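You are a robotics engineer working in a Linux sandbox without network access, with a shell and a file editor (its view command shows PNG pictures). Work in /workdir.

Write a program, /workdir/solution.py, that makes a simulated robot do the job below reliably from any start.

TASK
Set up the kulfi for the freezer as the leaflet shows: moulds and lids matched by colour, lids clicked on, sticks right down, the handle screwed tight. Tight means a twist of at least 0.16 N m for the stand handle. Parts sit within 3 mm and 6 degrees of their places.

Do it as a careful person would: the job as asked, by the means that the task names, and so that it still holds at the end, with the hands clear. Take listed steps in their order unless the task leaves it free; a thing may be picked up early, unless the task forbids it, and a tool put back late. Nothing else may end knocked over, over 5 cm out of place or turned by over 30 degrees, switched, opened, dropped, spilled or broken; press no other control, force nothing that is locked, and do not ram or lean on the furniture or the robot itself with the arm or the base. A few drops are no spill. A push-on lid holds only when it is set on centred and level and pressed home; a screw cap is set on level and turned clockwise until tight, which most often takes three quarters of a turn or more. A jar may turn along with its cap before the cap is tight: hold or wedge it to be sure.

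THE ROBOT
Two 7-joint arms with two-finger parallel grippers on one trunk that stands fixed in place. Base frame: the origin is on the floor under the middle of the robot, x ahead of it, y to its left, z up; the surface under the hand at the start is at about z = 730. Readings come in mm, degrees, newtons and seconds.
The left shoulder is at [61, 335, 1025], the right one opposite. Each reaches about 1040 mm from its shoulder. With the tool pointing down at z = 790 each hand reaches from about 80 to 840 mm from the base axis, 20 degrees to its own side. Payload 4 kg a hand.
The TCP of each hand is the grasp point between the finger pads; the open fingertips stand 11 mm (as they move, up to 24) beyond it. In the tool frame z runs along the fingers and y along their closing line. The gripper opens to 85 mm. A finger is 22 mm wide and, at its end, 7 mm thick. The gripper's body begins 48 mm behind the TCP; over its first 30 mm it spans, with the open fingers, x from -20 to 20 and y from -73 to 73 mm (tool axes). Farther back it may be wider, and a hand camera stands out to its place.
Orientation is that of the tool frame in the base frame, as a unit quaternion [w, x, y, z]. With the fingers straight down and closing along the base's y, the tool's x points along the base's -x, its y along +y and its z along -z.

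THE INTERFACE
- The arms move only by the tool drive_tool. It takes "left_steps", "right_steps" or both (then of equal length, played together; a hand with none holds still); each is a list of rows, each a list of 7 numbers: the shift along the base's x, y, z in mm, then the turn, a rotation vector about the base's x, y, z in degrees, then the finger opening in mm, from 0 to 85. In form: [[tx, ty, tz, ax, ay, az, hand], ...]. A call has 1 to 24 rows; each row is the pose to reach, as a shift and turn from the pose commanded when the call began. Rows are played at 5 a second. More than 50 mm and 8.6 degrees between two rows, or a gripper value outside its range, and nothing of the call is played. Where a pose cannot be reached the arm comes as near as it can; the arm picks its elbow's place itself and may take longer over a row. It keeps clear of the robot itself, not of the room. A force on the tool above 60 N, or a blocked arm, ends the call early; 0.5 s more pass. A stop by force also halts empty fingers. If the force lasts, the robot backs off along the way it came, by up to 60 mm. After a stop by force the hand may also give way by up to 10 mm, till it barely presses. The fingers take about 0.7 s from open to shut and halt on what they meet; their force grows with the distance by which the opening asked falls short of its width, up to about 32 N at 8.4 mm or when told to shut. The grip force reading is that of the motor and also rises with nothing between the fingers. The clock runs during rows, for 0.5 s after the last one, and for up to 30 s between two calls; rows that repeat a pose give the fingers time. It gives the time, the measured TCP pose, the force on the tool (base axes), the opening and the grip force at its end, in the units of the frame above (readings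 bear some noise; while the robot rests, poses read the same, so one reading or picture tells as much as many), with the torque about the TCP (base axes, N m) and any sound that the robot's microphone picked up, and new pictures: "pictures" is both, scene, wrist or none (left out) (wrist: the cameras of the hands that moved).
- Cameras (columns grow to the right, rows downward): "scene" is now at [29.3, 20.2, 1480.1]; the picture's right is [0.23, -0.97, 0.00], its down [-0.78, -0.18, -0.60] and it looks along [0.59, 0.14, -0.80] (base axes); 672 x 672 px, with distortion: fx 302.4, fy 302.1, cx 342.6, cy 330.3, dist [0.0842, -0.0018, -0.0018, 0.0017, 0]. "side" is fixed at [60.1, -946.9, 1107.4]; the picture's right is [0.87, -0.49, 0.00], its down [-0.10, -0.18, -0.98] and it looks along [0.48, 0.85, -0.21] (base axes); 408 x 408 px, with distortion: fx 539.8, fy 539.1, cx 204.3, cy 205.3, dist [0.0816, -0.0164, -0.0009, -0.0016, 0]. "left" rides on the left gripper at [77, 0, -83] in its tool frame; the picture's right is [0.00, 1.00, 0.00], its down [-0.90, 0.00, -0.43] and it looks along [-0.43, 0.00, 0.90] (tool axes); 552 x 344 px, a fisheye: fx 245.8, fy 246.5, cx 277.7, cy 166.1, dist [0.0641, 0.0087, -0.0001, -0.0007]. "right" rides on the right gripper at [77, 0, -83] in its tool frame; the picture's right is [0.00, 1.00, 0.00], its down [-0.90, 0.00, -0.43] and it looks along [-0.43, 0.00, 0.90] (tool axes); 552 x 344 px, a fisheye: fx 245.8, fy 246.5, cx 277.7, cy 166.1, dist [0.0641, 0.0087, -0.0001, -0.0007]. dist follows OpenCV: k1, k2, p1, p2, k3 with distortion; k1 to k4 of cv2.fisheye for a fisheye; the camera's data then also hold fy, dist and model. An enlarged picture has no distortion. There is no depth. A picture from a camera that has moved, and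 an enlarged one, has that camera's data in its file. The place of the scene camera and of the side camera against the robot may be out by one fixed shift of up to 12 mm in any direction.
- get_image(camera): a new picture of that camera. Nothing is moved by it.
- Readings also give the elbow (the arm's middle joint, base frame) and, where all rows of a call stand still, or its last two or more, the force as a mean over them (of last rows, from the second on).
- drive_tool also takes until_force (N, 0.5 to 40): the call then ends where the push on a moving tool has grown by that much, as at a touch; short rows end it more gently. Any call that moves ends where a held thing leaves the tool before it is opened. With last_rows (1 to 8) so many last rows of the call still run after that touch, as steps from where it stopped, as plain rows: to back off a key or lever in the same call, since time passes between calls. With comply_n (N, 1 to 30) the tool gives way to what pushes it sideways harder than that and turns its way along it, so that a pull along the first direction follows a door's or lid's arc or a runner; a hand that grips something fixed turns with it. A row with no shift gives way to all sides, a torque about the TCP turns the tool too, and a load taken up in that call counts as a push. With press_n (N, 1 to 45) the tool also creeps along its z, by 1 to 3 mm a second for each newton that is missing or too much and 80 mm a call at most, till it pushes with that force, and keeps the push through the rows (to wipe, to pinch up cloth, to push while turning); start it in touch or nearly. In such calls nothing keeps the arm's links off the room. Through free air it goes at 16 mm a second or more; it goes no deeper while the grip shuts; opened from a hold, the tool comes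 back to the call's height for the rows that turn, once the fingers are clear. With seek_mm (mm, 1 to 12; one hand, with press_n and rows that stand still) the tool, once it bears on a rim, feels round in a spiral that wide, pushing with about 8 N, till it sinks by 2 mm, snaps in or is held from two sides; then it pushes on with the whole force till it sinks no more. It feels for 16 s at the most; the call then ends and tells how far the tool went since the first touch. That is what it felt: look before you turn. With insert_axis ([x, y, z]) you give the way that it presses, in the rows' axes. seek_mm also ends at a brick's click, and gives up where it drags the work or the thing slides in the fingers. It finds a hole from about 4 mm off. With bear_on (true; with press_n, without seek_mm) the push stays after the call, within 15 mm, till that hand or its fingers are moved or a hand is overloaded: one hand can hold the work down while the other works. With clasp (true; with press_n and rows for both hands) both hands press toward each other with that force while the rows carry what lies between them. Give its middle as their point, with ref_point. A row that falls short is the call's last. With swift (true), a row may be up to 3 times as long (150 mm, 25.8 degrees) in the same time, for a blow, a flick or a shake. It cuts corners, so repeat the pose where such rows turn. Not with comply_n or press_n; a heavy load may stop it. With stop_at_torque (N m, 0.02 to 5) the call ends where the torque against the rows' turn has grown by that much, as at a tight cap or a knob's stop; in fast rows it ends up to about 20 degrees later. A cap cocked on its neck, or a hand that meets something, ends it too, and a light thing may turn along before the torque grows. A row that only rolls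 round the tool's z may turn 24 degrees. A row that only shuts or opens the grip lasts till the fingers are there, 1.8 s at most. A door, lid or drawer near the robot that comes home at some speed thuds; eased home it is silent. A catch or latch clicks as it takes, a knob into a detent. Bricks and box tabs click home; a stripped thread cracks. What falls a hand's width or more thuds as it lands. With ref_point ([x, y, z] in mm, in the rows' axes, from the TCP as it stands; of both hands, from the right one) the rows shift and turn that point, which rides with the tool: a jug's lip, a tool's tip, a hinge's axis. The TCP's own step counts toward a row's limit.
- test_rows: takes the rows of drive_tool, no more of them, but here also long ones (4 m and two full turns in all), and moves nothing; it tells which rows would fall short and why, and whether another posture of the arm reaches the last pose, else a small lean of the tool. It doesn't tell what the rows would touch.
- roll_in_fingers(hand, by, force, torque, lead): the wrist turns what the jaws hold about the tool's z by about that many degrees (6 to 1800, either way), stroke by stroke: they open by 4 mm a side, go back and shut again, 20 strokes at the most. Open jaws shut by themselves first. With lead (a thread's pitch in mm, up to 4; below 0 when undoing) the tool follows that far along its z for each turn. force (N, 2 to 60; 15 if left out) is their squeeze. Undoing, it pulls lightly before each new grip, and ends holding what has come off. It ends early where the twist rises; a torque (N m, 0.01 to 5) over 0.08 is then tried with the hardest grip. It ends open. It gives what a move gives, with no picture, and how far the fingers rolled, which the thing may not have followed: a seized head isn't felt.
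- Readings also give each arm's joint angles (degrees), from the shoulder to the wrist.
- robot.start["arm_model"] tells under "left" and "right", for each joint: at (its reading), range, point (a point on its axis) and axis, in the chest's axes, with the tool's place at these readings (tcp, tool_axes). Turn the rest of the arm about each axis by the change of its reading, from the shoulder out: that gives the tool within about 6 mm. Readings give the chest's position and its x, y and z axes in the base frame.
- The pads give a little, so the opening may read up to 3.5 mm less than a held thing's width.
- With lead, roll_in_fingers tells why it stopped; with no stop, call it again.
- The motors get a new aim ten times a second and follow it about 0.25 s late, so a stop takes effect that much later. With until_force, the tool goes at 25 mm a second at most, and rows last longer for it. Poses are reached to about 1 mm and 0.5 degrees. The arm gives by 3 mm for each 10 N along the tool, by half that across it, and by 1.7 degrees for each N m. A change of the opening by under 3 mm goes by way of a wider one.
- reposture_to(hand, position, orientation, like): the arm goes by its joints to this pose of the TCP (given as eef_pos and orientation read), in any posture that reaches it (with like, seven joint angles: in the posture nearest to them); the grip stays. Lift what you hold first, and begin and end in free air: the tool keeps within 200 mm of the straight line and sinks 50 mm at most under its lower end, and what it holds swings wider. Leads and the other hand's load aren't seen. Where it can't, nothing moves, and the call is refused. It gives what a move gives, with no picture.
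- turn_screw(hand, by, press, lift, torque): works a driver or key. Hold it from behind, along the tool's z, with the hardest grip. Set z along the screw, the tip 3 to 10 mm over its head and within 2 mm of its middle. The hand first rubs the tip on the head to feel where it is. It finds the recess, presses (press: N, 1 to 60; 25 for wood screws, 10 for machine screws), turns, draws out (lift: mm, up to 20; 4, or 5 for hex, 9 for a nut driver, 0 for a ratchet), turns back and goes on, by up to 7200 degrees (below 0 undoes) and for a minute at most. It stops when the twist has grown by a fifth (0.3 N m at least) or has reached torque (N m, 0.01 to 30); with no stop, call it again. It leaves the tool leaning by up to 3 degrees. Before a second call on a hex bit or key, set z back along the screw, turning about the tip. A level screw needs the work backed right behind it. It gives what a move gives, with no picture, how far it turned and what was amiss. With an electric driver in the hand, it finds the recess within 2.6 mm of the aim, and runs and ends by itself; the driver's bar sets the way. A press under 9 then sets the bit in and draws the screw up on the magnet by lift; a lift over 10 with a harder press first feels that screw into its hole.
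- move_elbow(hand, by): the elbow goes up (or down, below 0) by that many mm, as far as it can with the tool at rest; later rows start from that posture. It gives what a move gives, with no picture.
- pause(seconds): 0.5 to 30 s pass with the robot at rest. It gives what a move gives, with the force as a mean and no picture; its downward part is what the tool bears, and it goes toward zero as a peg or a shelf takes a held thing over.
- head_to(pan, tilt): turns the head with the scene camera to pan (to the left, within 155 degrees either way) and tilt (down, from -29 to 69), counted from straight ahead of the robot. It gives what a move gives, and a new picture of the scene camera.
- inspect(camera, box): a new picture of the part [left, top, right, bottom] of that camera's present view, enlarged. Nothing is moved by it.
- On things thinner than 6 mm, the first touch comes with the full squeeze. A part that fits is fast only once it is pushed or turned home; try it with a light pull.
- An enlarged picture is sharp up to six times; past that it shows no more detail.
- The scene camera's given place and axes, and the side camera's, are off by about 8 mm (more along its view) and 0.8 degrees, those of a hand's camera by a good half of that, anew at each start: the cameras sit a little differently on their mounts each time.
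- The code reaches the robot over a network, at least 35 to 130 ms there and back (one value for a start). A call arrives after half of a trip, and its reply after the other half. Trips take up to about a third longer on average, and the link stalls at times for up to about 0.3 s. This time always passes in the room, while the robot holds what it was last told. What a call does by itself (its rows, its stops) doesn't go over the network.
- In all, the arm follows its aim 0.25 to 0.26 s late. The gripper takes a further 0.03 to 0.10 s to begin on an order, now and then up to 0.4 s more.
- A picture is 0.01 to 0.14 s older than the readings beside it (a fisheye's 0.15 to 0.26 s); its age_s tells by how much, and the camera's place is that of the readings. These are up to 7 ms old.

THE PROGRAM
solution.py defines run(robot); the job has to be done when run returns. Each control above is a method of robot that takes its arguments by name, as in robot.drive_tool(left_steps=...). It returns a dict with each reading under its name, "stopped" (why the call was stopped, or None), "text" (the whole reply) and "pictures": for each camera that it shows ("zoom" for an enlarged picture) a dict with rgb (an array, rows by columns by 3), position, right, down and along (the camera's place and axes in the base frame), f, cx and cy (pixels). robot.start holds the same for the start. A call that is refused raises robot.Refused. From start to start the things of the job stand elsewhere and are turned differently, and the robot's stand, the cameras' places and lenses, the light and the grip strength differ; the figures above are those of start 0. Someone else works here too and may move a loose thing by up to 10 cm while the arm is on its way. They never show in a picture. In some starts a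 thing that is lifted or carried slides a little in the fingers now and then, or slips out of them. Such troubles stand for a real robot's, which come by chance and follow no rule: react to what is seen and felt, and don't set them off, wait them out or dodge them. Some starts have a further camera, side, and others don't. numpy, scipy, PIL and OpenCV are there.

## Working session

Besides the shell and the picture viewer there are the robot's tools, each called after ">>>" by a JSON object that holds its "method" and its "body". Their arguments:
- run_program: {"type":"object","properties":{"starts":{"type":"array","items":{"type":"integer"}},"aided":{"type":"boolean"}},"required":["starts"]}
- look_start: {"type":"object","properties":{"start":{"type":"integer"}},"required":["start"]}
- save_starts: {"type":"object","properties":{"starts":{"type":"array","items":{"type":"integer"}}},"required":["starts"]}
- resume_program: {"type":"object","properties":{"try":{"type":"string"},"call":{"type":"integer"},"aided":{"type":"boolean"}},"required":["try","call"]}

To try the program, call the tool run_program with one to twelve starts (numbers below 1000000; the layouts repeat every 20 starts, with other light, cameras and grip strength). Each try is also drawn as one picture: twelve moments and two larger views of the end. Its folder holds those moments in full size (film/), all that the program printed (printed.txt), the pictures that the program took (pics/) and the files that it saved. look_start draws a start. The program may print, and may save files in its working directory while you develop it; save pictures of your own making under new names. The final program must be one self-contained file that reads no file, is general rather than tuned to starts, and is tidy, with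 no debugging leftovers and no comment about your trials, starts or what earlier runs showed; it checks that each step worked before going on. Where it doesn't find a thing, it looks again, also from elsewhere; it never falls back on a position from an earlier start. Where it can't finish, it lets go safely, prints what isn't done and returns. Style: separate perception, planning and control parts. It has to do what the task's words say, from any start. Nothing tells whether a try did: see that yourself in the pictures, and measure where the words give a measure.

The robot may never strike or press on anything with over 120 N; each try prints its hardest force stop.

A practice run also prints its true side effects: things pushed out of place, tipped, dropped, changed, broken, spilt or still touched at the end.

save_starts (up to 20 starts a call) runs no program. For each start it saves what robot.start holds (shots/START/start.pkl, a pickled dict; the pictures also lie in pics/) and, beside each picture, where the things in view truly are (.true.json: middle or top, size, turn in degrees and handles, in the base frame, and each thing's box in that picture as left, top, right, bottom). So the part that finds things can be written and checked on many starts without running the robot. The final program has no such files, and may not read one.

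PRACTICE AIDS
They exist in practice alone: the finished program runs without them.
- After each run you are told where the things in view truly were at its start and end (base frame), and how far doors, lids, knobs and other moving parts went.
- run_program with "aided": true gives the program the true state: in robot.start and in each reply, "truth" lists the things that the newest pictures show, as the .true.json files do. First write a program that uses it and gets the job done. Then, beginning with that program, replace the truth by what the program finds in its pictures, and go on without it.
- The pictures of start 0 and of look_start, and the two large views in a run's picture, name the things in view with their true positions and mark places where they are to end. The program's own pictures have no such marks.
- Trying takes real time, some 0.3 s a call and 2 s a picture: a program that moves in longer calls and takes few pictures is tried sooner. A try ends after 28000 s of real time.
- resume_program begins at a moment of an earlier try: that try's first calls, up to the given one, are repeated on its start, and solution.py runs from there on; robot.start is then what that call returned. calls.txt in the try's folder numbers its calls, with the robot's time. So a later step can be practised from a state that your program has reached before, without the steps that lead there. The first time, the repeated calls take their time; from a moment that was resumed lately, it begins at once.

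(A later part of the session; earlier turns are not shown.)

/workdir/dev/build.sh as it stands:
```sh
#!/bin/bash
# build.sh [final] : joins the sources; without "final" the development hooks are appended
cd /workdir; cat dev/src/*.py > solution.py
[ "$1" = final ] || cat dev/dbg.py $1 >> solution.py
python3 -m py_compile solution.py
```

>>> {"method": "run_program", "body": {"starts": [40,41,42,43,44,45,46,47]}}

```text
start 40: the program ran to its end; ended at 715 s after 333 calls; force stops 0; side effects: none; picture: runs/034_start40/film.png
truly, at the start (base frame, mm): kulfi stand middle [721.0, 145.0, 764.0], turned 9.0 degrees; green kulfi mould middle [772.0, 306.0, 774.0], turned -155.0 degrees; kulfi stick middle [542.0, -19.0, 798.0], turned -84.0 degrees; orange kulfi mould middle [522.0, 311.0, 774.0], turned 8.0 degrees; kulfi stick middle [546.0, -55.0, 798.0], turned -84.0 degrees; pink kulfi mould middle [603.0, 582.0, 774.0], turned 21.0 degrees; kulfi stick middle [549.0, -91.0, 798.0], turned -84.0 degrees; green kulfi mould middle [560.0, 368.0, 779.0], turned -90.0 degrees; kulfi stick middle [553.0, -127.0, 798.0], turned -84.0 degrees; orange kulfi mould middle [650.0, 290.0, 779.0], turned -90.0 degrees; kulfi stick middle [556.0, -162.0, 798.0], turned -84.0 degrees; pink kulfi mould middle [794.0, 434.0, 774.0], turned -21.0 degrees; kulfi stick middle [560.0, -198.0, 798.0], turned -84.0 degrees; green mould lid middle [646.0, -167.0, 739.0], turned -171.0 degrees; orange mould lid middle [674.0, -86.0, 739.0], turned 165.0 degrees; pink mould lid middle [776.0, -11.0, 739.0], turned -37.0 degrees
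truly, at the end (base frame, mm): kulfi stand middle [723.0, 145.0, 764.0], turned 8.0 degrees; green kulfi mould middle [660.0, 136.0, 779.0], turned -172.0 degrees; kulfi stick middle [699.0, 87.0, 822.0], turned -70.0 degrees; orange kulfi mould middle [747.0, 203.0, 779.0], turned -10.0 degrees; kulfi stick middle [684.0, 194.0, 822.0], turned -30.0 degrees; pink kulfi mould middle [684.0, 194.0, 779.0], turned 23.0 degrees; kulfi stick middle [660.0, 136.0, 822.0], turned -53.0 degrees; green kulfi mould middle [785.0, 154.0, 779.0], turned -109.0 degrees; kulfi stick middle [748.0, 203.0, 822.0], turned -43.0 degrees; orange kulfi mould middle [698.0, 87.0, 779.0], turned -108.0 degrees; kulfi stick middle [760.0, 96.0, 822.0], turned -49.0 degrees; pink kulfi mould middle [761.0, 96.0, 779.0], turned 2.0 degrees; kulfi stick middle [784.0, 154.0, 822.0], turned -54.0 degrees; green mould lid middle [785.0, 154.0, 823.0], turned 174.0 degrees; orange mould lid middle [747.0, 203.0, 823.0], turned -173.0 degrees; pink mould lid middle [684.0, 194.0, 823.0], turned -22.0 degrees
Done. The handle is tightened to 0.42 N m.

start 41: the program ran to its end; ended at 1452 s after 593 calls; force stops 0; side effects: none; picture: runs/034_start41/film.png
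truly, at the start (base frame, mm): kulfi stand middle [690.0, 253.0, 764.0], turned -87.0 degrees; green kulfi mould middle [753.0, 452.0, 774.0], turned -180.0 degrees; kulfi stick middle [552.0, 100.0, 798.0], turned -90.0 degrees; orange kulfi mould middle [517.0, 408.0, 774.0], turned -79.0 degrees; kulfi stick middle [552.0, 65.0, 798.0], turned -90.0 degrees; pink kulfi mould middle [521.0, 568.0, 774.0], turned 178.0 degrees; kulfi stick middle [552.0, 28.0, 798.0], turned -90.0 degrees; green kulfi mould middle [560.0, 468.0, 779.0], turned -90.0 degrees; kulfi stick middle [551.0, -8.0, 798.0], turned -90.0 degrees; orange kulfi mould middle [650.0, 390.0, 779.0], turned -90.0 degrees; kulfi stick middle [551.0, -44.0, 798.0], turned -90.0 degrees; pink kulfi mould middle [724.0, 577.0, 774.0], turned 75.0 degrees; kulfi stick middle [551.0, -80.0, 798.0], turned -90.0 degrees; green mould lid middle [706.0, -91.0, 739.0], turned 165.0 degrees; orange mould lid middle [672.0, 17.0, 739.0], turned 147.0 degrees; pink mould lid middle [741.0, 101.0, 739.0], turned 163.0 degrees
truly, at the end (base frame, mm): kulfi stand middle [694.0, 256.0, 764.0], turned -88.0 degrees; green kulfi mould middle [696.0, 193.0, 779.0], turned 156.0 degrees; kulfi stick middle [749.0, 226.0, 822.0], turned -32.0 degrees; orange kulfi mould middle [638.0, 284.0, 779.0], turned -90.0 degrees; kulfi stick middle [638.0, 284.0, 822.0], turned -37.0 degrees; pink kulfi mould middle [640.0, 223.0, 779.0], turned 99.0 degrees; kulfi stick middle [640.0, 223.0, 822.0], turned -26.0 degrees; green kulfi mould middle [692.0, 318.0, 779.0], turned -111.0 degrees; kulfi stick middle [695.0, 193.0, 822.0], turned -27.0 degrees; orange kulfi mould middle [749.0, 226.0, 779.0], turned -60.0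 degrees; kulfi stick middle [692.0, 317.0, 822.0], turned -36.0 degrees; pink kulfi mould middle [747.0, 289.0, 779.0], turned 50.0 degrees; kulfi stick middle [747.0, 289.0, 822.0], turned -54.0 degrees; green mould lid middle [696.0, 193.0, 823.0], turned -176.0 degrees; orange mould lid middle [749.0, 226.0, 823.0], turned 166.0 degrees; pink mould lid middle [747.0, 289.0, 823.0], turned 97.0 degrees
Mishap: the green mould slipped out of the left hand
Mishap: the orange mould slipped out of the left hand
Mishap: the right hand was stopped: out of reach
Mishap: the right hand was stopped: out of reach
Mishap: the right hand was stopped: out of reach
Mishap: the right hand was stopped: out of reach
Mishap: the right hand was stopped: out of reach
Done. The handle is tightened to 0.64 N m.

start 42: the program ran to its end; ended at 727 s after 323 calls; force stops 0; side effects: none; picture: runs/034_start42/film.png
truly, at the start (base frame, mm): kulfi stand middle [694.0, 95.0, 764.0], turned -91.0 degrees; green kulfi mould middle [650.0, 318.0, 779.0], turned -90.0 degrees; kulfi stick middle [544.0, -69.0, 798.0], turned -87.0 degrees; orange kulfi mould middle [545.0, 160.0, 774.0], turned 106.0 degrees; kulfi stick middle [546.0, -105.0, 798.0], turned -87.0 degrees; pink kulfi mould middle [530.0, 484.0, 774.0], turned 147.0 degrees; kulfi stick middle [549.0, -141.0, 798.0], turned -87.0 degrees; green kulfi mould middle [560.0, 318.0, 779.0], turned -90.0 degrees; kulfi stick middle [551.0, -177.0, 798.0], turned -87.0 degrees; orange kulfi mould middle [717.0, 254.0, 774.0], turned -77.0 degrees; kulfi stick middle [553.0, -212.0, 798.0], turned -87.0 degrees; pink kulfi mould middle [773.0, 369.0, 774.0], turned 30.0 degrees; kulfi stick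 middle [555.0, -248.0, 798.0], turned -87.0 degrees; green mould lid middle [670.0, -248.0, 739.0], turned -72.0 degrees; orange mould lid middle [633.0, -171.0, 739.0], turned -177.0 degrees; pink mould lid middle [782.0, -63.0, 739.0], turned -53.0 degrees
truly, at the end (base frame, mm): kulfi stand middle [696.0, 95.0, 764.0], turned -92.0 degrees; green kulfi mould middle [697.0, 157.0, 779.0], turned -103.0 degrees; kulfi stick middle [697.0, 157.0, 822.0], turned -54.0 degrees; orange kulfi mould middle [642.0, 128.0, 779.0], turned 98.0 degrees; kulfi stick middle [641.0, 129.0, 822.0], turned -56.0 degrees; pink kulfi mould middle [641.0, 66.0, 779.0], turned 54.0 degrees; kulfi stick middle [694.0, 34.0, 822.0], turned -60.0 degrees; green kulfi mould middle [693.0, 33.0, 779.0], turned -113.0 degrees; kulfi stick middle [750.0, 124.0, 822.0], turned -49.0 degrees; orange kulfi mould middle [749.0, 62.0, 779.0], turned -72.0 degrees; kulfi stick middle [748.0, 62.0, 822.0], turned -51.0 degrees; pink kulfi mould middle [751.0, 125.0, 779.0], turned 10.0 degrees; kulfi stick middle [642.0, 66.0, 822.0], turned -65.0 degrees; green mould lid middle [693.0, 33.0, 823.0], turned -50.0 degrees; orange mould lid middle [749.0, 62.0, 823.0], turned 125.0 degrees; pink mould lid middle [751.0, 125.0, 823.0], turned -41.0 degrees
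Done. The handle is tightened to 0.38 N m.

start 43: the program ran to its end; ended at 740 s after 344 calls; force stops 0; side effects: none; picture: runs/034_start43/film.png
truly, at the start (base frame, mm): kulfi stand middle [690.0, 40.0, 764.0], turned -90.0 degrees; green kulfi mould middle [637.0, 257.0, 779.0], turned -91.0 degrees; kulfi stick middle [546.0, -121.0, 798.0], turned -86.0 degrees; orange kulfi mould middle [545.0, 181.0, 779.0], turned -91.0 degrees; kulfi stick middle [549.0, -156.0, 798.0], turned -86.0 degrees; pink kulfi mould middle [598.0, 430.0, 774.0], turned 115.0 degrees; kulfi stick middle [552.0, -192.0, 798.0], turned -86.0 degrees; green kulfi mould middle [547.0, 259.0, 779.0], turned -91.0 degrees; kulfi stick middle [554.0, -228.0, 798.0], turned -86.0 degrees; orange kulfi mould middle [718.0, 248.0, 774.0], turned -87.0 degrees; kulfi stick middle [557.0, -264.0, 798.0], turned -86.0 degrees; pink kulfi mould middle [718.0, 333.0, 774.0], turned 134.0 degrees; kulfi stick middle [560.0, -300.0, 798.0], turned -86.0 degrees; green mould lid middle [704.0, -295.0, 739.0], turned -42.0 degrees; orange mould lid middle [681.0, -207.0, 739.0], turned 175.0 degrees; pink mould lid middle [752.0, -114.0, 739.0], turned 176.0 degrees
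truly, at the end (base frame, mm): kulfi stand middle [691.0, 41.0, 764.0], turned -90.0 degrees; green kulfi mould middle [692.0, -21.0, 779.0], turned -113.0 degrees; kulfi stick middle [690.0, 105.0, 822.0], turned -54.0 degrees; orange kulfi mould middle [638.0, 74.0, 779.0], turned -102.0 degrees; kulfi stick middle [746.0, 73.0, 822.0], turned -53.0 degrees; pink kulfi mould middle [637.0, 11.0, 779.0], turned 56.0 degrees; kulfi stick middle [745.0, 11.0, 822.0], turned -44.0 degrees; green kulfi mould middle [691.0, 104.0, 779.0], turned -93.0 degrees; kulfi stick middle [692.0, -21.0, 822.0], turned -56.0 degrees; orange kulfi mould middle [745.0, 10.0, 779.0], turned -84.0 degrees; kulfi stick middle [637.0, 11.0, 822.0], turned -5.0 degrees; pink kulfi mould middle [746.0, 72.0, 779.0], turned 117.0 degrees; kulfi stick middle [637.0, 74.0, 822.0], turned -55.0 degrees; green mould lid middle [692.0, -21.0, 823.0], turned -20.0 degrees; orange mould lid middle [638.0, 74.0, 823.0], turned -161.0 degrees; pink mould lid middle [746.0, 72.0, 823.0], turned -168.0 degrees
Done. The handle is tightened to 0.55 N m.

start 44: the program ran to its end; ended at 810 s after 363 calls; force stops 0; side effects: none; picture: runs/034_start44/film.png
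truly, at the start (base frame, mm): kulfi stand middle [732.0, 189.0, 764.0], turned -90.0 degrees; green kulfi mould middle [773.0, 462.0, 774.0], turned -20.0 degrees; kulfi stick middle [610.0, 18.0, 798.0], turned -98.0 degrees; orange kulfi mould middle [604.0, 345.0, 779.0], turned -82.0 degrees; kulfi stick middle [605.0, -18.0, 798.0], turned -98.0 degrees; pink kulfi mould middle [583.0, 500.0, 779.0], turned -82.0 degrees; kulfi stick middle [600.0, -53.0, 798.0], turned -98.0 degrees; green kulfi mould middle [594.0, 423.0, 779.0], turned -82.0 degrees; kulfi stick middle [595.0, -89.0, 798.0], turned -98.0 degrees; orange kulfi mould middle [693.0, 357.0, 779.0], turned -82.0 degrees; kulfi stick middle [590.0, -124.0, 798.0], turned -98.0 degrees; pink kulfi mould middle [631.0, 640.0, 774.0], turned -133.0 degrees; kulfi stick middle [585.0, -160.0, 798.0], turned -98.0 degrees; green mould lid middle [764.0, -147.0, 739.0], turned 160.0 degrees; orange mould lid middle [688.0, -34.0, 739.0], turned -171.0 degrees; pink mould lid middle [781.0, 28.0, 739.0], turned 176.0 degrees
truly, at the end (base frame, mm): kulfi stand middle [735.0, 189.0, 764.0], turned -91.0 degrees; green kulfi mould middle [733.0, 126.0, 779.0], turned -48.0 degrees; kulfi stick middle [678.0, 159.0, 822.0], turned -86.0 degrees; orange kulfi mould middle [679.0, 221.0, 779.0], turned -94.0 degrees; kulfi stick middle [678.0, 221.0, 822.0], turned -26.0 degrees; pink kulfi mould middle [789.0, 219.0, 779.0], turned -110.0 degrees; kulfi stick middle [734.0, 252.0, 822.0], turned -41.0 degrees; green kulfi mould middle [735.0, 252.0, 779.0], turned -118.0 degrees; kulfi stick middle [789.0, 219.0, 822.0], turned -40.0 degrees; orange kulfi mould middle [789.0, 156.0, 779.0], turned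 -38.0 degrees; kulfi stick middle [789.0, 157.0, 822.0], turned -38.0 degrees; pink kulfi mould middle [679.0, 158.0, 779.0], turned 152.0 degrees; kulfi stick middle [733.0, 126.0, 822.0], turned -73.0 degrees; green mould lid middle [735.0, 252.0, 823.0], turned -173.0 degrees; orange mould lid middle [789.0, 156.0, 823.0], turned 153.0 degrees; pink mould lid middle [789.0, 219.0, 823.0], turned -161.0 degrees
Mishap: the orange lid is no longer where it was seen
Done. The handle is tightened to 0.39 N m.

start 45: the program ran to its end; ended at 1127 s after 447 calls; force stops 0; side effects: kulfi stick5 on the floor; picture: runs/034_start45/film.png
truly, at the start (base frame, mm): kulfi stand middle [697.0, 81.0, 764.0], turned -94.0 degrees; green kulfi mould middle [739.0, 378.0, 774.0], turned -12.0 degrees; kulfi stick middle [543.0, -39.0, 798.0], turned -89.0 degrees; orange kulfi mould middle [555.0, 220.0, 779.0], turned -85.0 degrees; kulfi stick middle [544.0, -75.0, 798.0], turned -89.0 degrees; pink kulfi mould middle [600.0, 461.0, 774.0], turned 126.0 degrees; kulfi stick middle [544.0, -111.0, 798.0], turned -89.0 degrees; green kulfi mould middle [549.0, 298.0, 779.0], turned -85.0 degrees; kulfi stick middle [545.0, -147.0, 798.0], turned -89.0 degrees; orange kulfi mould middle [645.0, 227.0, 779.0], turned -85.0 degrees; kulfi stick middle [545.0, -183.0, 798.0], turned -89.0 degrees; pink kulfi mould middle [737.0, 498.0, 774.0], turned 51.0 degrees; kulfi stick middle [546.0, -219.0, 798.0], turned -89.0 degrees; green mould lid middle [668.0, -226.0, 739.0], turned -59.0 degrees; orange mould lid middle [650.0, -142.0, 739.0], turned -173.0 degrees; pink mould lid middle [763.0, -65.0, 739.0], turned 175.0 degrees
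truly, at the end (base frame, mm): kulfi stand middle [697.0, 82.0, 764.0], turned -94.0 degrees; green kulfi mould middle [694.0, 19.0, 779.0], turned -41.0 degrees; kulfi stick middle [644.0, 117.0, 822.0], turned -51.0 degrees; orange kulfi mould middle [644.0, 117.0, 779.0], turned -69.0 degrees; kulfi stick middle [641.0, 55.0, 822.0], turned -71.0 degrees; pink kulfi mould middle [641.0, 55.0, 779.0], turned 57.0 degrees; kulfi stick middle [700.0, 145.0, 822.0], turned -55.0 degrees; green kulfi mould middle [700.0, 146.0, 779.0], turned -98.0 degrees; kulfi stick middle [693.0, 19.0, 822.0], turned -62.0 degrees; orange kulfi mould middle [750.0, 48.0, 782.0], turned -90.0 degrees; kulfi stick middle [753.0, 111.0, 822.0], turned -52.0 degrees; pink kulfi mould middle [753.0, 111.0, 779.0], turned 26.0 degrees; kulfi stick middle [525.0, -316.0, 3.0], turned 113.0 degrees; green mould lid middle [694.0, 19.0, 823.0], turned -40.0 degrees; orange mould lid middle [644.0, 117.0, 823.0], turned -174.0 degrees; pink mould lid middle [753.0, 111.0, 823.0], turned 177.0 degrees
Mishap: the orange mould slipped out of the right hand
Mishap: the pink mould slipped out of the left hand
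Mishap: the place for the stick cannot be made out
Mishap: no stick is in sight
Mishap: the stick cannot be made out
Mishap: no stick is in sight
Mishap: no stick is in sight
Mishap: no stick is in sight
Mishap: no stick is in sight
Not done: 1 x stick, 1 x handle

start 46: the program ran to its end; ended at 777 s after 336 calls; force stops 0; side effects: none; picture: runs/034_start46/film.png
truly, at the start (base frame, mm): kulfi stand middle [695.0, 133.0, 764.0], turned -86.0 degrees; green kulfi mould middle [717.0, 402.0, 774.0], turned 24.0 degrees; kulfi stick middle [559.0, 3.0, 798.0], turned -90.0 degrees; orange kulfi mould middle [558.0, 283.0, 779.0], turned -90.0 degrees; kulfi stick middle [559.0, -33.0, 798.0], turned -90.0 degrees; pink kulfi mould middle [548.0, 494.0, 774.0], turned -61.0 degrees; kulfi stick middle [559.0, -69.0, 798.0], turned -90.0 degrees; green kulfi mould middle [558.0, 361.0, 779.0], turned -90.0 degrees; kulfi stick middle [559.0, -105.0, 798.0], turned -90.0 degrees; orange kulfi mould middle [754.0, 292.0, 774.0], turned 39.0 degrees; kulfi stick middle [559.0, -141.0, 798.0], turned -90.0 degrees; pink kulfi mould middle [766.0, 559.0, 774.0], turned 59.0 degrees; kulfi stick middle [559.0, -177.0, 798.0], turned -90.0 degrees; green mould lid middle [690.0, -194.0, 739.0], turned -81.0 degrees; orange mould lid middle [639.0, -105.0, 739.0], turned -170.0 degrees; pink mould lid middle [747.0, -21.0, 739.0], turned 167.0 degrees
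truly, at the end (base frame, mm): kulfi stand middle [696.0, 133.0, 764.0], turned -87.0 degrees; green kulfi mould middle [699.0, 70.0, 779.0], turned -5.0 degrees; kulfi stick middle [753.0, 105.0, 822.0], turned -75.0 degrees; orange kulfi mould middle [752.0, 105.0, 779.0], turned -89.0 degrees; kulfi stick middle [642.0, 99.0, 822.0], turned -57.0 degrees; pink kulfi mould middle [643.0, 99.0, 779.0], turned -121.0 degrees; kulfi stick middle [639.0, 161.0, 822.0], turned -68.0 degrees; green kulfi mould middle [692.0, 195.0, 779.0], turned -65.0 degrees; kulfi stick middle [692.0, 196.0, 822.0], turned -31.0 degrees; orange kulfi mould middle [639.0, 162.0, 779.0], turned 25.0 degrees; kulfi stick middle [699.0, 70.0, 822.0], turned -49.0 degrees; pink kulfi mould middle [749.0, 167.0, 779.0], turned 28.0 degrees; kulfi stick middle [749.0, 168.0, 822.0], turned -58.0 degrees; green mould lid middle [699.0, 70.0, 823.0], turned -62.0 degrees; orange mould lid middle [639.0, 162.0, 823.0], turned 118.0 degrees; pink mould lid middle [643.0, 99.0, 823.0], turned 148.0 degrees
Mishap: no stick is in sight
Done. The handle is tightened to 0.51 N m.

start 47: the program ran to its end; ended at 724 s after 330 calls; force stops 0; side effects: none; picture: runs/034_start47/film.png
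truly, at the start (base frame, mm): kulfi stand middle [690.0, 89.0, 764.0], turned -91.0 degrees; green kulfi mould middle [719.0, 351.0, 774.0], turned -136.0 degrees; kulfi stick middle [550.0, -75.0, 798.0], turned -94.0 degrees; orange kulfi mould middle [554.0, 222.0, 779.0], turned -88.0 degrees; kulfi stick middle [547.0, -111.0, 798.0], turned -94.0 degrees; pink kulfi mould middle [566.0, 479.0, 774.0], turned 175.0 degrees; kulfi stick middle [545.0, -147.0, 798.0], turned -94.0 degrees; green kulfi mould middle [551.0, 300.0, 779.0], turned -88.0 degrees; kulfi stick middle [542.0, -183.0, 798.0], turned -94.0 degrees; orange kulfi mould middle [725.0, 239.0, 774.0], turned 17.0 degrees; kulfi stick middle [539.0, -219.0, 798.0], turned -94.0 degrees; pink kulfi mould middle [651.0, 485.0, 774.0], turned 33.0 degrees; kulfi stick middle [537.0, -255.0, 798.0], turned -94.0 degrees; green mould lid middle [656.0, -239.0, 739.0], turned -164.0 degrees; orange mould lid middle [623.0, -167.0, 739.0], turned -7.0 degrees; pink mould lid middle [746.0, -63.0, 739.0], turned 169.0 degrees
truly, at the end (base frame, mm): kulfi stand middle [690.0, 89.0, 764.0], turned -91.0 degrees; green kulfi mould middle [692.0, 152.0, 779.0], turned -144.0 degrees; kulfi stick middle [636.0, 122.0, 822.0], turned -55.0 degrees; orange kulfi mould middle [636.0, 121.0, 779.0], turned -95.0 degrees; kulfi stick middle [692.0, 152.0, 822.0], turned -49.0 degrees; pink kulfi mould middle [634.0, 59.0, 779.0], turned 103.0 degrees; kulfi stick middle [745.0, 56.0, 822.0], turned -51.0 degrees; green kulfi mould middle [689.0, 27.0, 779.0], turned -110.0 degrees; kulfi stick middle [747.0, 121.0, 822.0], turned -44.0 degrees; orange kulfi mould middle [745.0, 56.0, 779.0], turned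 62.0 degrees; kulfi stick middle [690.0, 27.0, 822.0], turned -51.0 degrees; pink kulfi mould middle [746.0, 120.0, 779.0], turned -2.0 degrees; kulfi stick middle [634.0, 59.0, 822.0], turned -71.0 degrees; green mould lid middle [689.0, 27.0, 823.0], turned -134.0 degrees; orange mould lid middle [745.0, 56.0, 823.0], turned -63.0 degrees; pink mould lid middle [634.0, 59.0, 823.0], turned -119.0 degrees
Done. The handle is tightened to 0.58 N m.
```

```bash
cd /workdir/runs/034_start45; ls | head -20; ls pics | wc -l; ls pics | sed -n '1,6p;150,156p'; sed -n '1,5p' calls.txt | cut -c1-200; cp -r /workdir/dev/src /workdir/dev/src_034
```

```text
calls.txt
film
film.png
pics
printed.txt
solution.py
286
000_left.json
000_left.png
000_right.json
000_right.png
000_scene.json
000_scene.png
317_zoom.png
319_zoom.json
319_zoom.png
320_zoom.json
320_zoom.png
321_zoom.json
321_zoom.png
1 5.4 s drive_tool
2 6.3 s drive_tool
3 11.7 s drive_tool
4 13.1 s drive_tool
5 13.2 s inspect
```

View /workdir/runs/034_start45/film.png

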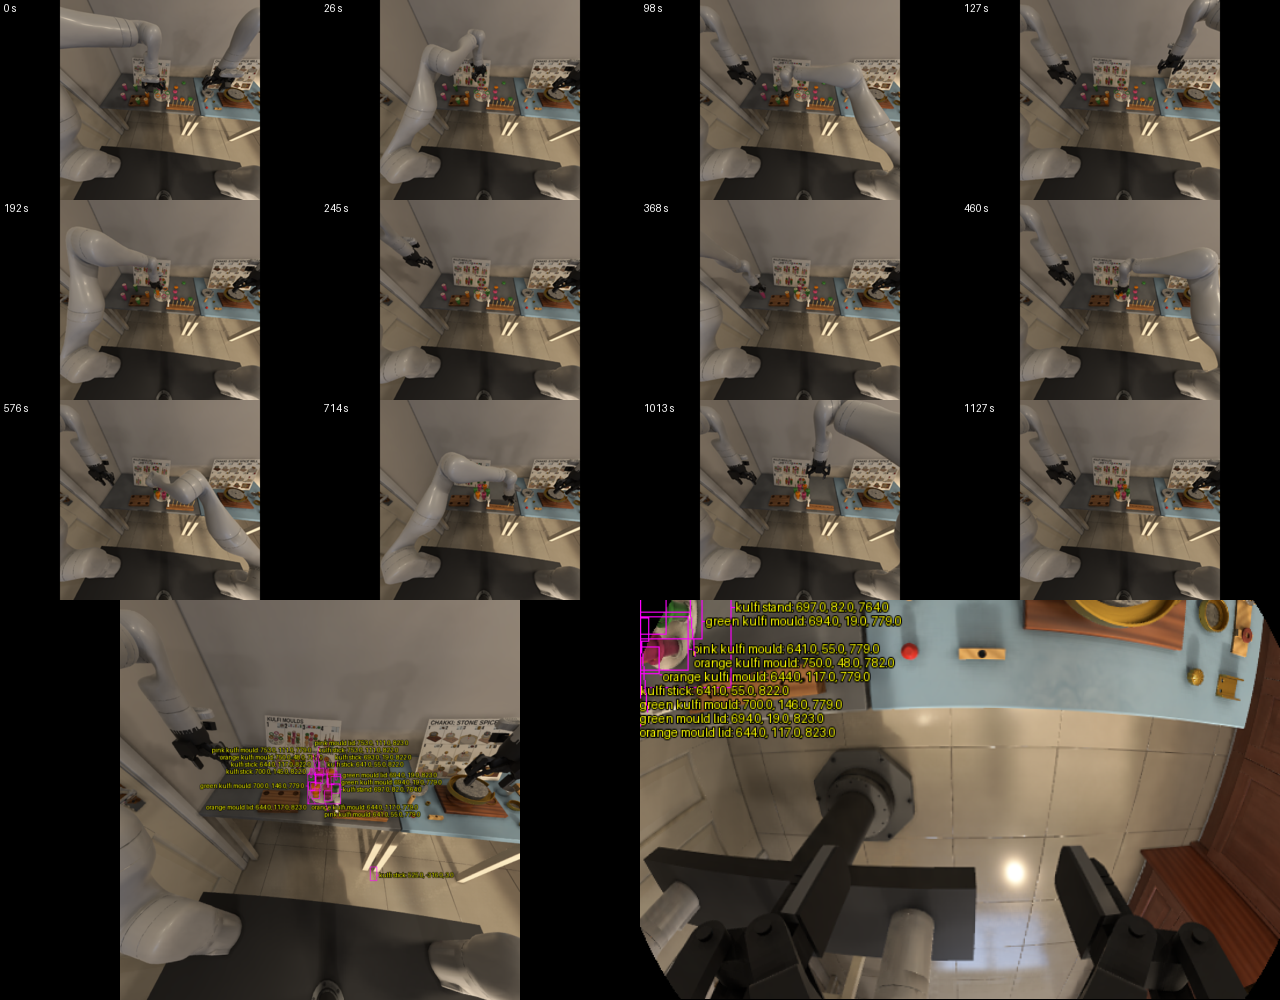

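```bash
cd /workdir/dev; ./build.sh
```

```text
(no output)
```

>>> {"method": "run_program", "body": {"starts": [45,41], "aided": true}}

```text
start 45: the program ran to its end; ended at 750 s after 328 calls; force stops 0; side effects: kulfi stick5 is still touched; picture: runs/035_start45/film.png
truly, at the start (base frame, mm): kulfi stand middle [697.0, 81.0, 764.0], turned -94.0 degrees; green kulfi mould middle [739.0, 378.0, 774.0], turned -12.0 degrees; kulfi stick middle [543.0, -39.0, 798.0], turned -89.0 degrees; orange kulfi mould middle [555.0, 220.0, 779.0], turned -85.0 degrees; kulfi stick middle [544.0, -75.0, 798.0], turned -89.0 degrees; pink kulfi mould middle [600.0, 461.0, 774.0], turned 126.0 degrees; kulfi stick middle [544.0, -111.0, 798.0], turned -89.0 degrees; green kulfi mould middle [549.0, 298.0, 779.0], turned -85.0 degrees; kulfi stick middle [545.0, -147.0, 798.0], turned -89.0 degrees; orange kulfi mould middle [645.0, 227.0, 779.0], turned -85.0 degrees; kulfi stick middle [545.0, -183.0, 798.0], turned -89.0 degrees; pink kulfi mould middle [737.0, 498.0, 774.0], turned 51.0 degrees; kulfi stick middle [546.0, -219.0, 798.0], turned -89.0 degrees; green mould lid middle [668.0, -226.0, 739.0], turned -59.0 degrees; orange mould lid middle [650.0, -142.0, 739.0], turned -173.0 degrees; pink mould lid middle [763.0, -65.0, 739.0], turned 175.0 degrees
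truly, at the end (base frame, mm): kulfi stand middle [696.0, 81.0, 764.0], turned -95.0 degrees; green kulfi mould middle [691.0, 18.0, 779.0], turned -42.0 degrees; kulfi stick middle [639.0, 55.0, 822.0], turned -46.0 degrees; orange kulfi mould middle [645.0, 118.0, 779.0], turned -95.0 degrees; kulfi stick middle [645.0, 118.0, 822.0], turned -66.0 degrees; pink kulfi mould middle [640.0, 55.0, 779.0], turned 57.0 degrees; kulfi stick middle [701.0, 144.0, 822.0], turned -54.0 degrees; green kulfi mould middle [701.0, 144.0, 779.0], turned -97.0 degrees; kulfi stick middle [691.0, 17.0, 822.0], turned -61.0 degrees; orange kulfi mould middle [748.0, 45.0, 779.0], turned -81.0 degrees; kulfi stick middle [752.0, 107.0, 822.0], turned -33.0 degrees; pink kulfi mould middle [752.0, 108.0, 779.0], turned 21.0 degrees; kulfi stick middle [480.0, -145.0, 938.0], turned -94.0 degrees; green mould lid middle [691.0, 18.0, 823.0], turned -40.0 degrees; orange mould lid middle [645.0, 118.0, 823.0], turned -172.0 degrees; pink mould lid middle [752.0, 108.0, 823.0], turned -172.0 degrees
Mishap: the stick slipped out of the left hand
Mishap: the left hand was stopped: out of reach
Mishap: the left hand was stopped: out of reach
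Mishap: the left hand was stopped: out of reach
Mishap: the left hand was stopped: out of reach
Mishap: the left hand was stopped: out of reach
Mishap: the left hand was stopped: out of reach
Mishap: the left hand was stopped: out of reach
Mishap: the left hand was stopped: out of reach
Not done: 1 x stick, 1 x handle

start 41: the program ran to its end; ended at 1114 s after 443 calls; force stops 0; side effects: none; picture: runs/035_start41/film.png
truly, at the start (base frame, mm): kulfi stand middle [690.0, 253.0, 764.0], turned -87.0 degrees; green kulfi mould middle [753.0, 452.0, 774.0], turned -180.0 degrees; kulfi stick middle [552.0, 100.0, 798.0], turned -90.0 degrees; orange kulfi mould middle [517.0, 408.0, 774.0], turned -79.0 degrees; kulfi stick middle [552.0, 65.0, 798.0], turned -90.0 degrees; pink kulfi mould middle [521.0, 568.0, 774.0], turned 178.0 degrees; kulfi stick middle [552.0, 28.0, 798.0], turned -90.0 degrees; green kulfi mould middle [560.0, 468.0, 779.0], turned -90.0 degrees; kulfi stick middle [551.0, -8.0, 798.0], turned -90.0 degrees; orange kulfi mould middle [650.0, 390.0, 779.0], turned -90.0 degrees; kulfi stick middle [551.0, -44.0, 798.0], turned -90.0 degrees; pink kulfi mould middle [724.0, 577.0, 774.0], turned 75.0 degrees; kulfi stick middle [551.0, -80.0, 798.0], turned -90.0 degrees; green mould lid middle [706.0, -91.0, 739.0], turned 165.0 degrees; orange mould lid middle [672.0, 17.0, 739.0], turned 147.0 degrees; pink mould lid middle [741.0, 101.0, 739.0], turned 163.0 degrees
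truly, at the end (base frame, mm): kulfi stand middle [692.0, 253.0, 764.0], turned -88.0 degrees; green kulfi mould middle [696.0, 190.0, 779.0], turned 169.0 degrees; kulfi stick middle [690.0, 315.0, 822.0], turned -26.0 degrees; orange kulfi mould middle [749.0, 223.0, 779.0], turned -38.0 degrees; kulfi stick middle [640.0, 218.0, 822.0], turned -73.0 degrees; pink kulfi mould middle [745.0, 286.0, 779.0], turned 147.0 degrees; kulfi stick middle [695.0, 190.0, 822.0], turned -32.0 degrees; green kulfi mould middle [690.0, 316.0, 779.0], turned -107.0 degrees; kulfi stick middle [749.0, 223.0, 822.0], turned -63.0 degrees; orange kulfi mould middle [636.0, 282.0, 779.0], turned -100.0 degrees; kulfi stick middle [635.0, 281.0, 822.0], turned -39.0 degrees; pink kulfi mould middle [639.0, 218.0, 779.0], turned -91.0 degrees; kulfi stick middle [744.0, 285.0, 822.0], turned -54.0 degrees; green mould lid middle [696.0, 190.0, 823.0], turned -176.0 degrees; orange mould lid middle [749.0, 223.0, 823.0], turned 175.0 degrees; pink mould lid middle [745.0, 286.0, 823.0], turned 97.0 degrees
Mishap: the green mould slipped out of the left hand
Mishap: the orange mould is no longer where it was seen
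Mishap: the orange mould is no longer where it was seen
Mishap: the pink mould slipped out of the left hand
Done. The handle is tightened to 0.62 N m.
```

```bash
cd /workdir/dev; n=$(grep -n "slipped" /workdir/runs/035_start45/log.txt | head -1 | cut -d: -f1); sed -n "$((n-18)),$((n+16))p" /workdir/runs/035_start45/log.txt | sed 's/  */ /g' | cut -c1-520
```

```text
 546.1 drive l 2 -> [687.9 18.1 917.9 -26.5 18.2 -0.3] miss [-0.5 1. 0.1] gap 15.8 F [-0.5 0.6 0.5] Tz -0.02 elb [22 47 -7 61 6 53 -3]
 546.1 << put_in 
 546.1 >> pick left stick(544.7,-181.3,735.8 t1.9 s0.85) -56.87869411520056 20
 551.1 drive l 13 -> [ 540.8 -178.5 908. -57. 19.9 0.1] miss [ 4.1 -3. 0.7] gap 22.1 F [ 0.3 -0.5 -1.1] Tz 0.0 elb [ 37 47 -15 65 10 49 5]
 551.1 LOOK 56
 551.1 fit [56] stick(541.6,-182.3,735.8 t2.8 s1.00) moved [-1.1 0.9 0. ] axis [ 2.1 -1.8]
 551.1 >> grasp left stick(541.6,-182.3,735.8 t2.8 s1.00) -56.87869411520056 20
 554.0 drive l 7 {'until_force': 6} -> [ 541.5 -183.4 858.7 -57.1 20. 0.1] miss [ 1.2 -0.3 -0.6] gap 22.1 F [ 0.2 0. -0.3] Tz -0.03 elb [ 38 51 -14 67 11 43 4]
 554.0 TRUTH call 247 stick(543,-185,798 y-89 t3)
 555.2 drive l 1 -> [ 541. -183.1 858.1 -57. 19.8 0.3] miss [ 1.4 -0.5 0.2] gap 5.9 F [1.1 1.5 0.6] Tz -0.01 elb [ 38 51 -14 67 11 43 4]
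 555.2 << grasp 
 555.2 TRUTH call 248 stick(544,-185,833 y-90 t3)
 557.0 drive l 6 -> [ 542.4 -183.3 893.7 -57. 19.9 0.1] miss [-0. -0.3 -0.4] gap 5.9 F [ 0.6 0.7 -0.3] Tz 0.01 elb [ 37 48 -15 64 10 47 5]
 557.0 << pick 
 557.0 >> put_in left 5 [749.9 110.3 882.4 -18.1 20. -0. ]
 557.0 >> sight left 5 [749.9 110.3 882.4 -18.1 20. -0. ]
 557.0 TRUTH call 249 stick(654,10,738 y-24 t90)
 560.5 drive l 17 -> [ 736. 118.5 1032.5 -18. 23.3 -0.1] miss [ 1.6 -4.2 -52.3] gap 0.0 F [-0.1 -1. 2.4] Tz 0.01 elb [14 40 -5 54 4 61 -1] heard: thud stopped in row 15 (left hand): the held thing left the tool; the commanded pose is now the measured one
 560.5 !! sight Trouble the stick slipped out of the left hand
 560.5 !! put_in Trouble the stick slipped out of the left hand
 560.5 >> clear_hands
 562.2 drive l 1 -> [ 735. 119.4 1019.7 -18. 22.3 -0.1] miss [ 1. -0.9 12.8] gap 12.1 F [ 0.2 0.7 -0.8] Tz -0.04 elb [14 41 -5 55 4 61 -1]
 563.5 drive l 3 -> [ 721.8 122.6 1058.7 -18. 22.3 -0.1] miss [-1.2 1.6 -2. ] gap 12.1 F [-0.1 0. -1.8] Tz -0.02 elb [14 38 -5 53 4 66 -1]
 566.7 drive l 13 -> [ 484.6 427.5 1063.9 -0.1 0.2 -0.1] miss [-4.6 2.5 -3.9] gap 12.1 F [ 0.3 0.2 -0.5] Tz 0.02 elb [-12 17 1 82 0 80 13]
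 566.7 << clear_hands 
 566.7 >> survey
 569.6 drive l 11 -> [ 599.4 478.8 1111.6 0. 28. -0.1] miss [ 0.6 1.2 -1.6] gap 84.7 F [ 0. -0.2 0.2] Tz -0.02 elb [-20 15 0 83 -12 55 25]
 569.6 LOOK 57
 572.5 drive l 11 -> [ 630.2 329.1 1087.8 0.2 8. -0.1] miss [-0.2 0.9 2.2] gap 84.7 F [ 0.1 -0.1 -0.7] Tz -0.02 elb [ 0 30 0 58 0 83 0]
 572.5 LOOK 58
 575.5 drive l 11 -> [ 597.6 159.5 1109.3 -0. 28.1 -0.3] miss [2.4 0.5 0.7] gap 84.7 F [-0.2 0. 0.6] Tz -0.06 elb [ 23 16 0 82 12 55 -27]
 575.5 LOOK 59
 578.5 drive l 11 -> [ 480.1 425.6 1059.9 -0.2 -0. 0.1] miss [-0.1 4.4 0.1] gap 84.7 F [0.6 0.3 0.3] Tz -0.02 elb [-8 16 6 84 -1 79 14]
 581.6 drive r 13 -> [ 627.9 -247.8 1088.3 0.1 7.7 -0.1] miss [ 2.1 -2.2 1.7] gap 85.3 F [-0.7 -0.7 0.1] Tz -0.02 elb [ 5 31 -6 56 5 84 -11]
 581.6 LOOK 60
```

```bash
cd /workdir/dev; grep -n "FALLEN\|RESCUE\|DRAG\|!!\|<< examine" /workdir/runs/035_start41/log.txt | cut -c1-190 | sed 's/array//g; s/np.float64//g; s/  */ /g'; grep -n "TRUTH" /workdir/runs/035_start41/log.txt | sed -n 2,22p | cut -c1-200
```

```text
52: 112.3 !! sight Trouble the green mould slipped out of the left hand
53: 112.3 !! put_in Trouble the green mould slipped out of the left hand
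74: 137.7 FALLEN [15, 16, 14, 19, 18, 17] ('orange mould(636.4,309.7,720.9 t19.3 s0.67)', ([635.2, 295.2, 762.4]), ([-0.03, -0.33, 0.94])) 84 s
84: 184.1 << examine green mould(749.8,458.4,728.1 t0.0 s0.86) mid [749.78 458.36 772.13] axis [0. 0. 1.]
122: 224.5 FALLEN [25, 26, 27] ('orange mould(637.7,309.8,719.5 t20.0 s0.63)', ([635.6, 294.9, 760.8]), ([-0.05, -0.34, 0.94])) 5 s
123: 224.5 << examine orange mould(637.7,309.8,719.5 t20.0 s0.63) mid [635.64 294.91 760.79] axis [-0.05 -0.34 0.94]
128: 234.5 !! pick Trouble the orange mould is no longer where it was seen
148: 260.3 FALLEN [30, 31, 29, 34, 33, 32] ('orange mould(636.1,309.5,722.0 t19.4 s0.63)', ([635.2, 294.9, 763.5]), ([-0.02, -0.33, 0.94])) 88 s
158: 306.2 FALLEN [35, 36, 37] ('orange mould(638.4,311.1,720.9 t21.1 s0.64)', ([636.3, 295.4, 761.9]), ([-0.05, -0.36, 0.93])) 8 s
159: 306.2 << examine orange mould(638.4,311.1,720.9 t21.1 s0.64) mid [636.29 295.37 761.94] axis [-0.05 -0.36 0.93]
165: 323.6 !! pick Trouble the orange mould is no longer where it was seen
194: 393.5 << examine orange mould(650.9,390.3,733.3 t0.0 s0.81) mid [650.88 390.28 777.28] axis [0. 0. 1.]
270: 456.9 !! sight Trouble the pink mould slipped out of the left hand
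271: 456.9 !! put_in Trouble the pink mould slipped out of the left hand
292: 482.4 FALLEN [54, 55, 53, 58, 57, 56] ('pink mould(718.1,573.0,775.1 t109.6 s0.77)', ([717.6, 614.5, 760.4]), ([-0.01, 0.94, -0.34])) 12 s
302: 529.3 FALLEN [59, 60, 61] ('pink mould(724.0,573.7,743.5 t84.8 s0.78)', ([719.5, 617.3, 747.6]), ([-0.1 , 0.99, 0.09])) 2 s
303: 529.3 << examine pink mould(724.0,573.7,743.5 t84.8 s0.78) mid [719.48 617.25 747.56] axis [-0.1 0.99 0.09]
304: 529.3 RESCUE ('left', 'h', 40, 'open', 48, ([717.4, 608.5, 763.6, -82.3, -15.1, 10.3]), 'cost', (2.2), 'axis(tool)', ([-0.98, -0. , 0.17]), 'slot', 5, 'lean', 
45: 108.4    TRUTH call 35 green mould(754,452,809 y-180 t1)
50: 110.2    TRUTH call 36 green mould(749,458,774 y-168 t0)
93: 196.2    TRUTH call 64 green mould(749,458,810 y-168 t0)
98: 198.1    TRUTH call 65 green mould(648,202,903 y169 t1)
105: 202.0    TRUTH call 67 green mould(693,190,852 y169 t1)
107: 204.5    TRUTH call 68 green mould(692,190,834 y169 t1)
109: 205.9    TRUTH call 69 green mould(693,189,779 y170 t0)
203: 403.8    TRUTH call 131 orange mould(651,390,815 y-90 t0)
208: 405.6    TRUTH call 132 orange mould(586,287,904 y-101 t0)
215: 408.7    TRUTH call 134 orange mould(634,282,850 y-100 t0)
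217: 411.2    TRUTH call 135 orange mould(633,282,833 y-100 t0)
219: 412.7    TRUTH call 136 orange mould(634,281,779 y-101 t0)
233: 428.2    TRUTH call 143 green mould(559,467,813 y-90 t0)
238: 430.0    TRUTH call 144 green mould(639,318,905 y-107 t1)
245: 433.3    TRUTH call 146 green mould(687,315,852 y-107 t0)
247: 436.1    TRUTH call 147 green mould(686,315,835 y-107 t0)
249: 437.5    TRUTH call 148 green mould(687,316,779 y-107 t0)
263: 453.0    TRUTH call 155 pink mould(725,577,809 y75 t1)
268: 454.8    TRUTH call 156 pink mould(719,617,747 y12 t85)
311: 540.8    TRUTH call 184 pink mould(720,618,777 y11 t85)
314: 542.4    TRUTH call 185 pink mould(629,182,907 y139 t99)
```

```bash
cd /workdir/dev; f=/workdir/runs/035_start45/log.txt; n=$(grep -n "out of reach" $f | head -1 | cut -d: -f1); sed -n "$((n-16)),$((n+8))p" $f | sed 's/  */ /g' | cut -c1-620; echo; grep "<< survey" /workdir/runs/035_start41/log.txt | sed 's/ t0.0//g; s/green [a-z]*([^)]*)//g; s/pink [a-z]*([^)]*)//g; s/stick([^)]*)//g; s/orange lid([^)]*)//g; s/  */ /g' | cut -c1-300
```

```text
 723.3 drive l 11 -> [731. 51.4 980.3 -13.2 9.8 1. ] miss [ 0.5 -0.8 0.9] gap 6.1 F [ 0.8 0.3 -0.3] Tz 0.03 elb [25 60 8 20 -5 90 -8]
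 723.3 LOOK 77
 723.3 LOOK 78
 723.3 HELD 78 stick(761.2,41.9,861.1 t15.3 s0.39) foot off (tool) [26. 1.6 0.5] turn [-0.8 13.1 -0.5]
 723.3 fit [77] base(695.7,82.0,730.0 t0.0 s0.87) moved [-0.2 -0.1 0. ] [0.87 0.98 1. 0.56 0.99 0.95 0.95] 
 723.3 LOOK 79
 723.3 fit [79] orange lid(747.1,45.1,812.5 t0.0 s0.95) moved [ 0.5 -1.2 -0.1] axis [0. 0.]
 723.3 TRUTH call 317 stick(697,62,922 y-56 t23)
 727.9 drive l 12 -> [714.8 57.9 980. -13.2 5.2 0.4] miss [ 1. -0.6 -0.2] gap 6.1 F [-0.6 0.2 1.3] Tz -0.01 elb [ 24 63 14 13 -12 98 -7]
 727.9 LOOK 80
 727.9 LOOK 81
 727.9 HELD 81 stick(761.1,41.9,867.3 t25.1 s0.41) foot off (tool) [27.6 1.2 -6.2] turn [-0.7 14.2 -0.5]
 727.9 fit [80] base(695.7,82.0,730.0 t0.0 s0.94) moved [ 0. -0.1 0. ] [0.94 0.93 0.88 0.96 0.99 0.93 0.97] 
 727.9 LOOK 82
 727.9 fit [82] orange lid(747.1,45.2,812.3 t0.0 s0.95) moved [-0.4 -1. -0.3] axis [0. 0.]
 727.9 TRUTH call 321 stick(667,72,935 y-58 t28)
 731.3 drive l 15 -> [689.2 66.4 990.4 -13.6 0.4 -0.1] miss [ 13.8 -3.3 -14.2] gap 6.1 F [-0.2 -0.3 -0.2] Tz 0.0 elb [ 23 64 13 8 -13 107 -7] left hand out of reach, approached as far as the arm can: row 6 (row 6: the arm is stretched; short by 14.0 mm and 1.0 degrees)
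 731.3 !! sight Trouble the left hand was stopped: out of reach
 731.3 !! put_in Trouble the left hand was stopped: out of reach
 731.3 >> clear_hands
 731.3 >> put_back left
 731.3 TRUTH call 322 stick(667,72,941 y-58 t28)
 732.6 drive l 19 -> [688.8 66.8 997.3 -13.6 0.5 -0.1] miss [-167.7 -263.1 -106.6] gap 6.1 F [ 0.9 0. -0.1] Tz 0.0 elb [ 22 66 15 2 -15 111 -8] left hand out of reach, approached as far as the arm can: row 1 (row 1: joint 4 at its end (1 is at the shoulder); short by 21.0 mm and 0.0 degrees)
 732.6 !! put_back Trouble the left hand was stopped: out of reach
 732.6 !! clear_hands Trouble the left hand was stopped: out of reach

 67.3 << survey stand [690.69 253.11 730. ] -87.4 board 283 wall 838 orange mould(517.9,408.1,729.7 s0.90) orange mould(650.9,390.0,734.7 s0.82) handle(550.5,143.3,735.8 t0.3 s0.89) 
 137.7 << survey stand [690.49 253.21 730. ] -87.4 board 283 wall 841 orange mould(518.1,408.2,730.3 s0.88) handle(550.4,143.5,735.8 t0.3 s0.87) orange mould(636.4,309.7,720.9 t19.3 s0.67)
 260.3 << survey stand [690.47 253.19 730. ] -87.4 board 232 wall 838 orange mould(517.9,408.2,730.1 s0.87) handle(550.3,143.7,735.7 t0.2 s0.88) orange mould(636.1,309.5,722.0 t19.4 s0.63)
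 349.8 << survey stand [690.41 253.26 730. ] -87.4 board 272 wall 846 orange mould(650.6,389.9,734.3 s0.85) orange mould(517.8,407.8,729.9 s0.78) handle(550.2,143.4,735.9 t0.3 s0.93) 
 482.4 << survey stand [690.44 253.26 730. ] -87.4 board 233 wall 836 orange mould(517.7,408.3,730.0 s0.90) handle(550.2,143.7,735.8 t0.2 s0.88) 
```

```bash
cd /workdir; ls; ls dev dev/src; wc -l dev/src/*; cat build.sh
```

```text
__pycache__
dev
pics
runs
shots
solution.py
start0
dev:
__pycache__
build.sh
cal0.py
cal1.py
cal2.py
cal3.py
collect.py
core0.py
dbg.py
dims.py
e1.py
e2.py
e3.py
e4.py
e5.py
e6.py
hook_drop.py
lg.sh
lib0.py
m0.npy
mont.py
off.py
sim0.py
sim1.py
src
src_025
src_030
src_032
src_034
sub.py
t1.py
t10.py
t11.py
t12.py
t13.py
t14.py
t15.py
t16.py
t17.py
t18.py
t19.py
t2.py
t20.py
t21.py
t22.py
t23.py
t24.py
t25.py
t3.py
t4.py
t5.py
t6.py
t7.py
t8.py
t9.py
v

dev/src:
10_head.py
20_perception.py
30_planning.py
40_control.py
50_job.py
  202 dev/src/10_head.py
  597 dev/src/20_perception.py
  457 dev/src/30_planning.py
  168 dev/src/40_control.py
  458 dev/src/50_job.py
 1882 totalcat: build.sh: No such file or directory
```

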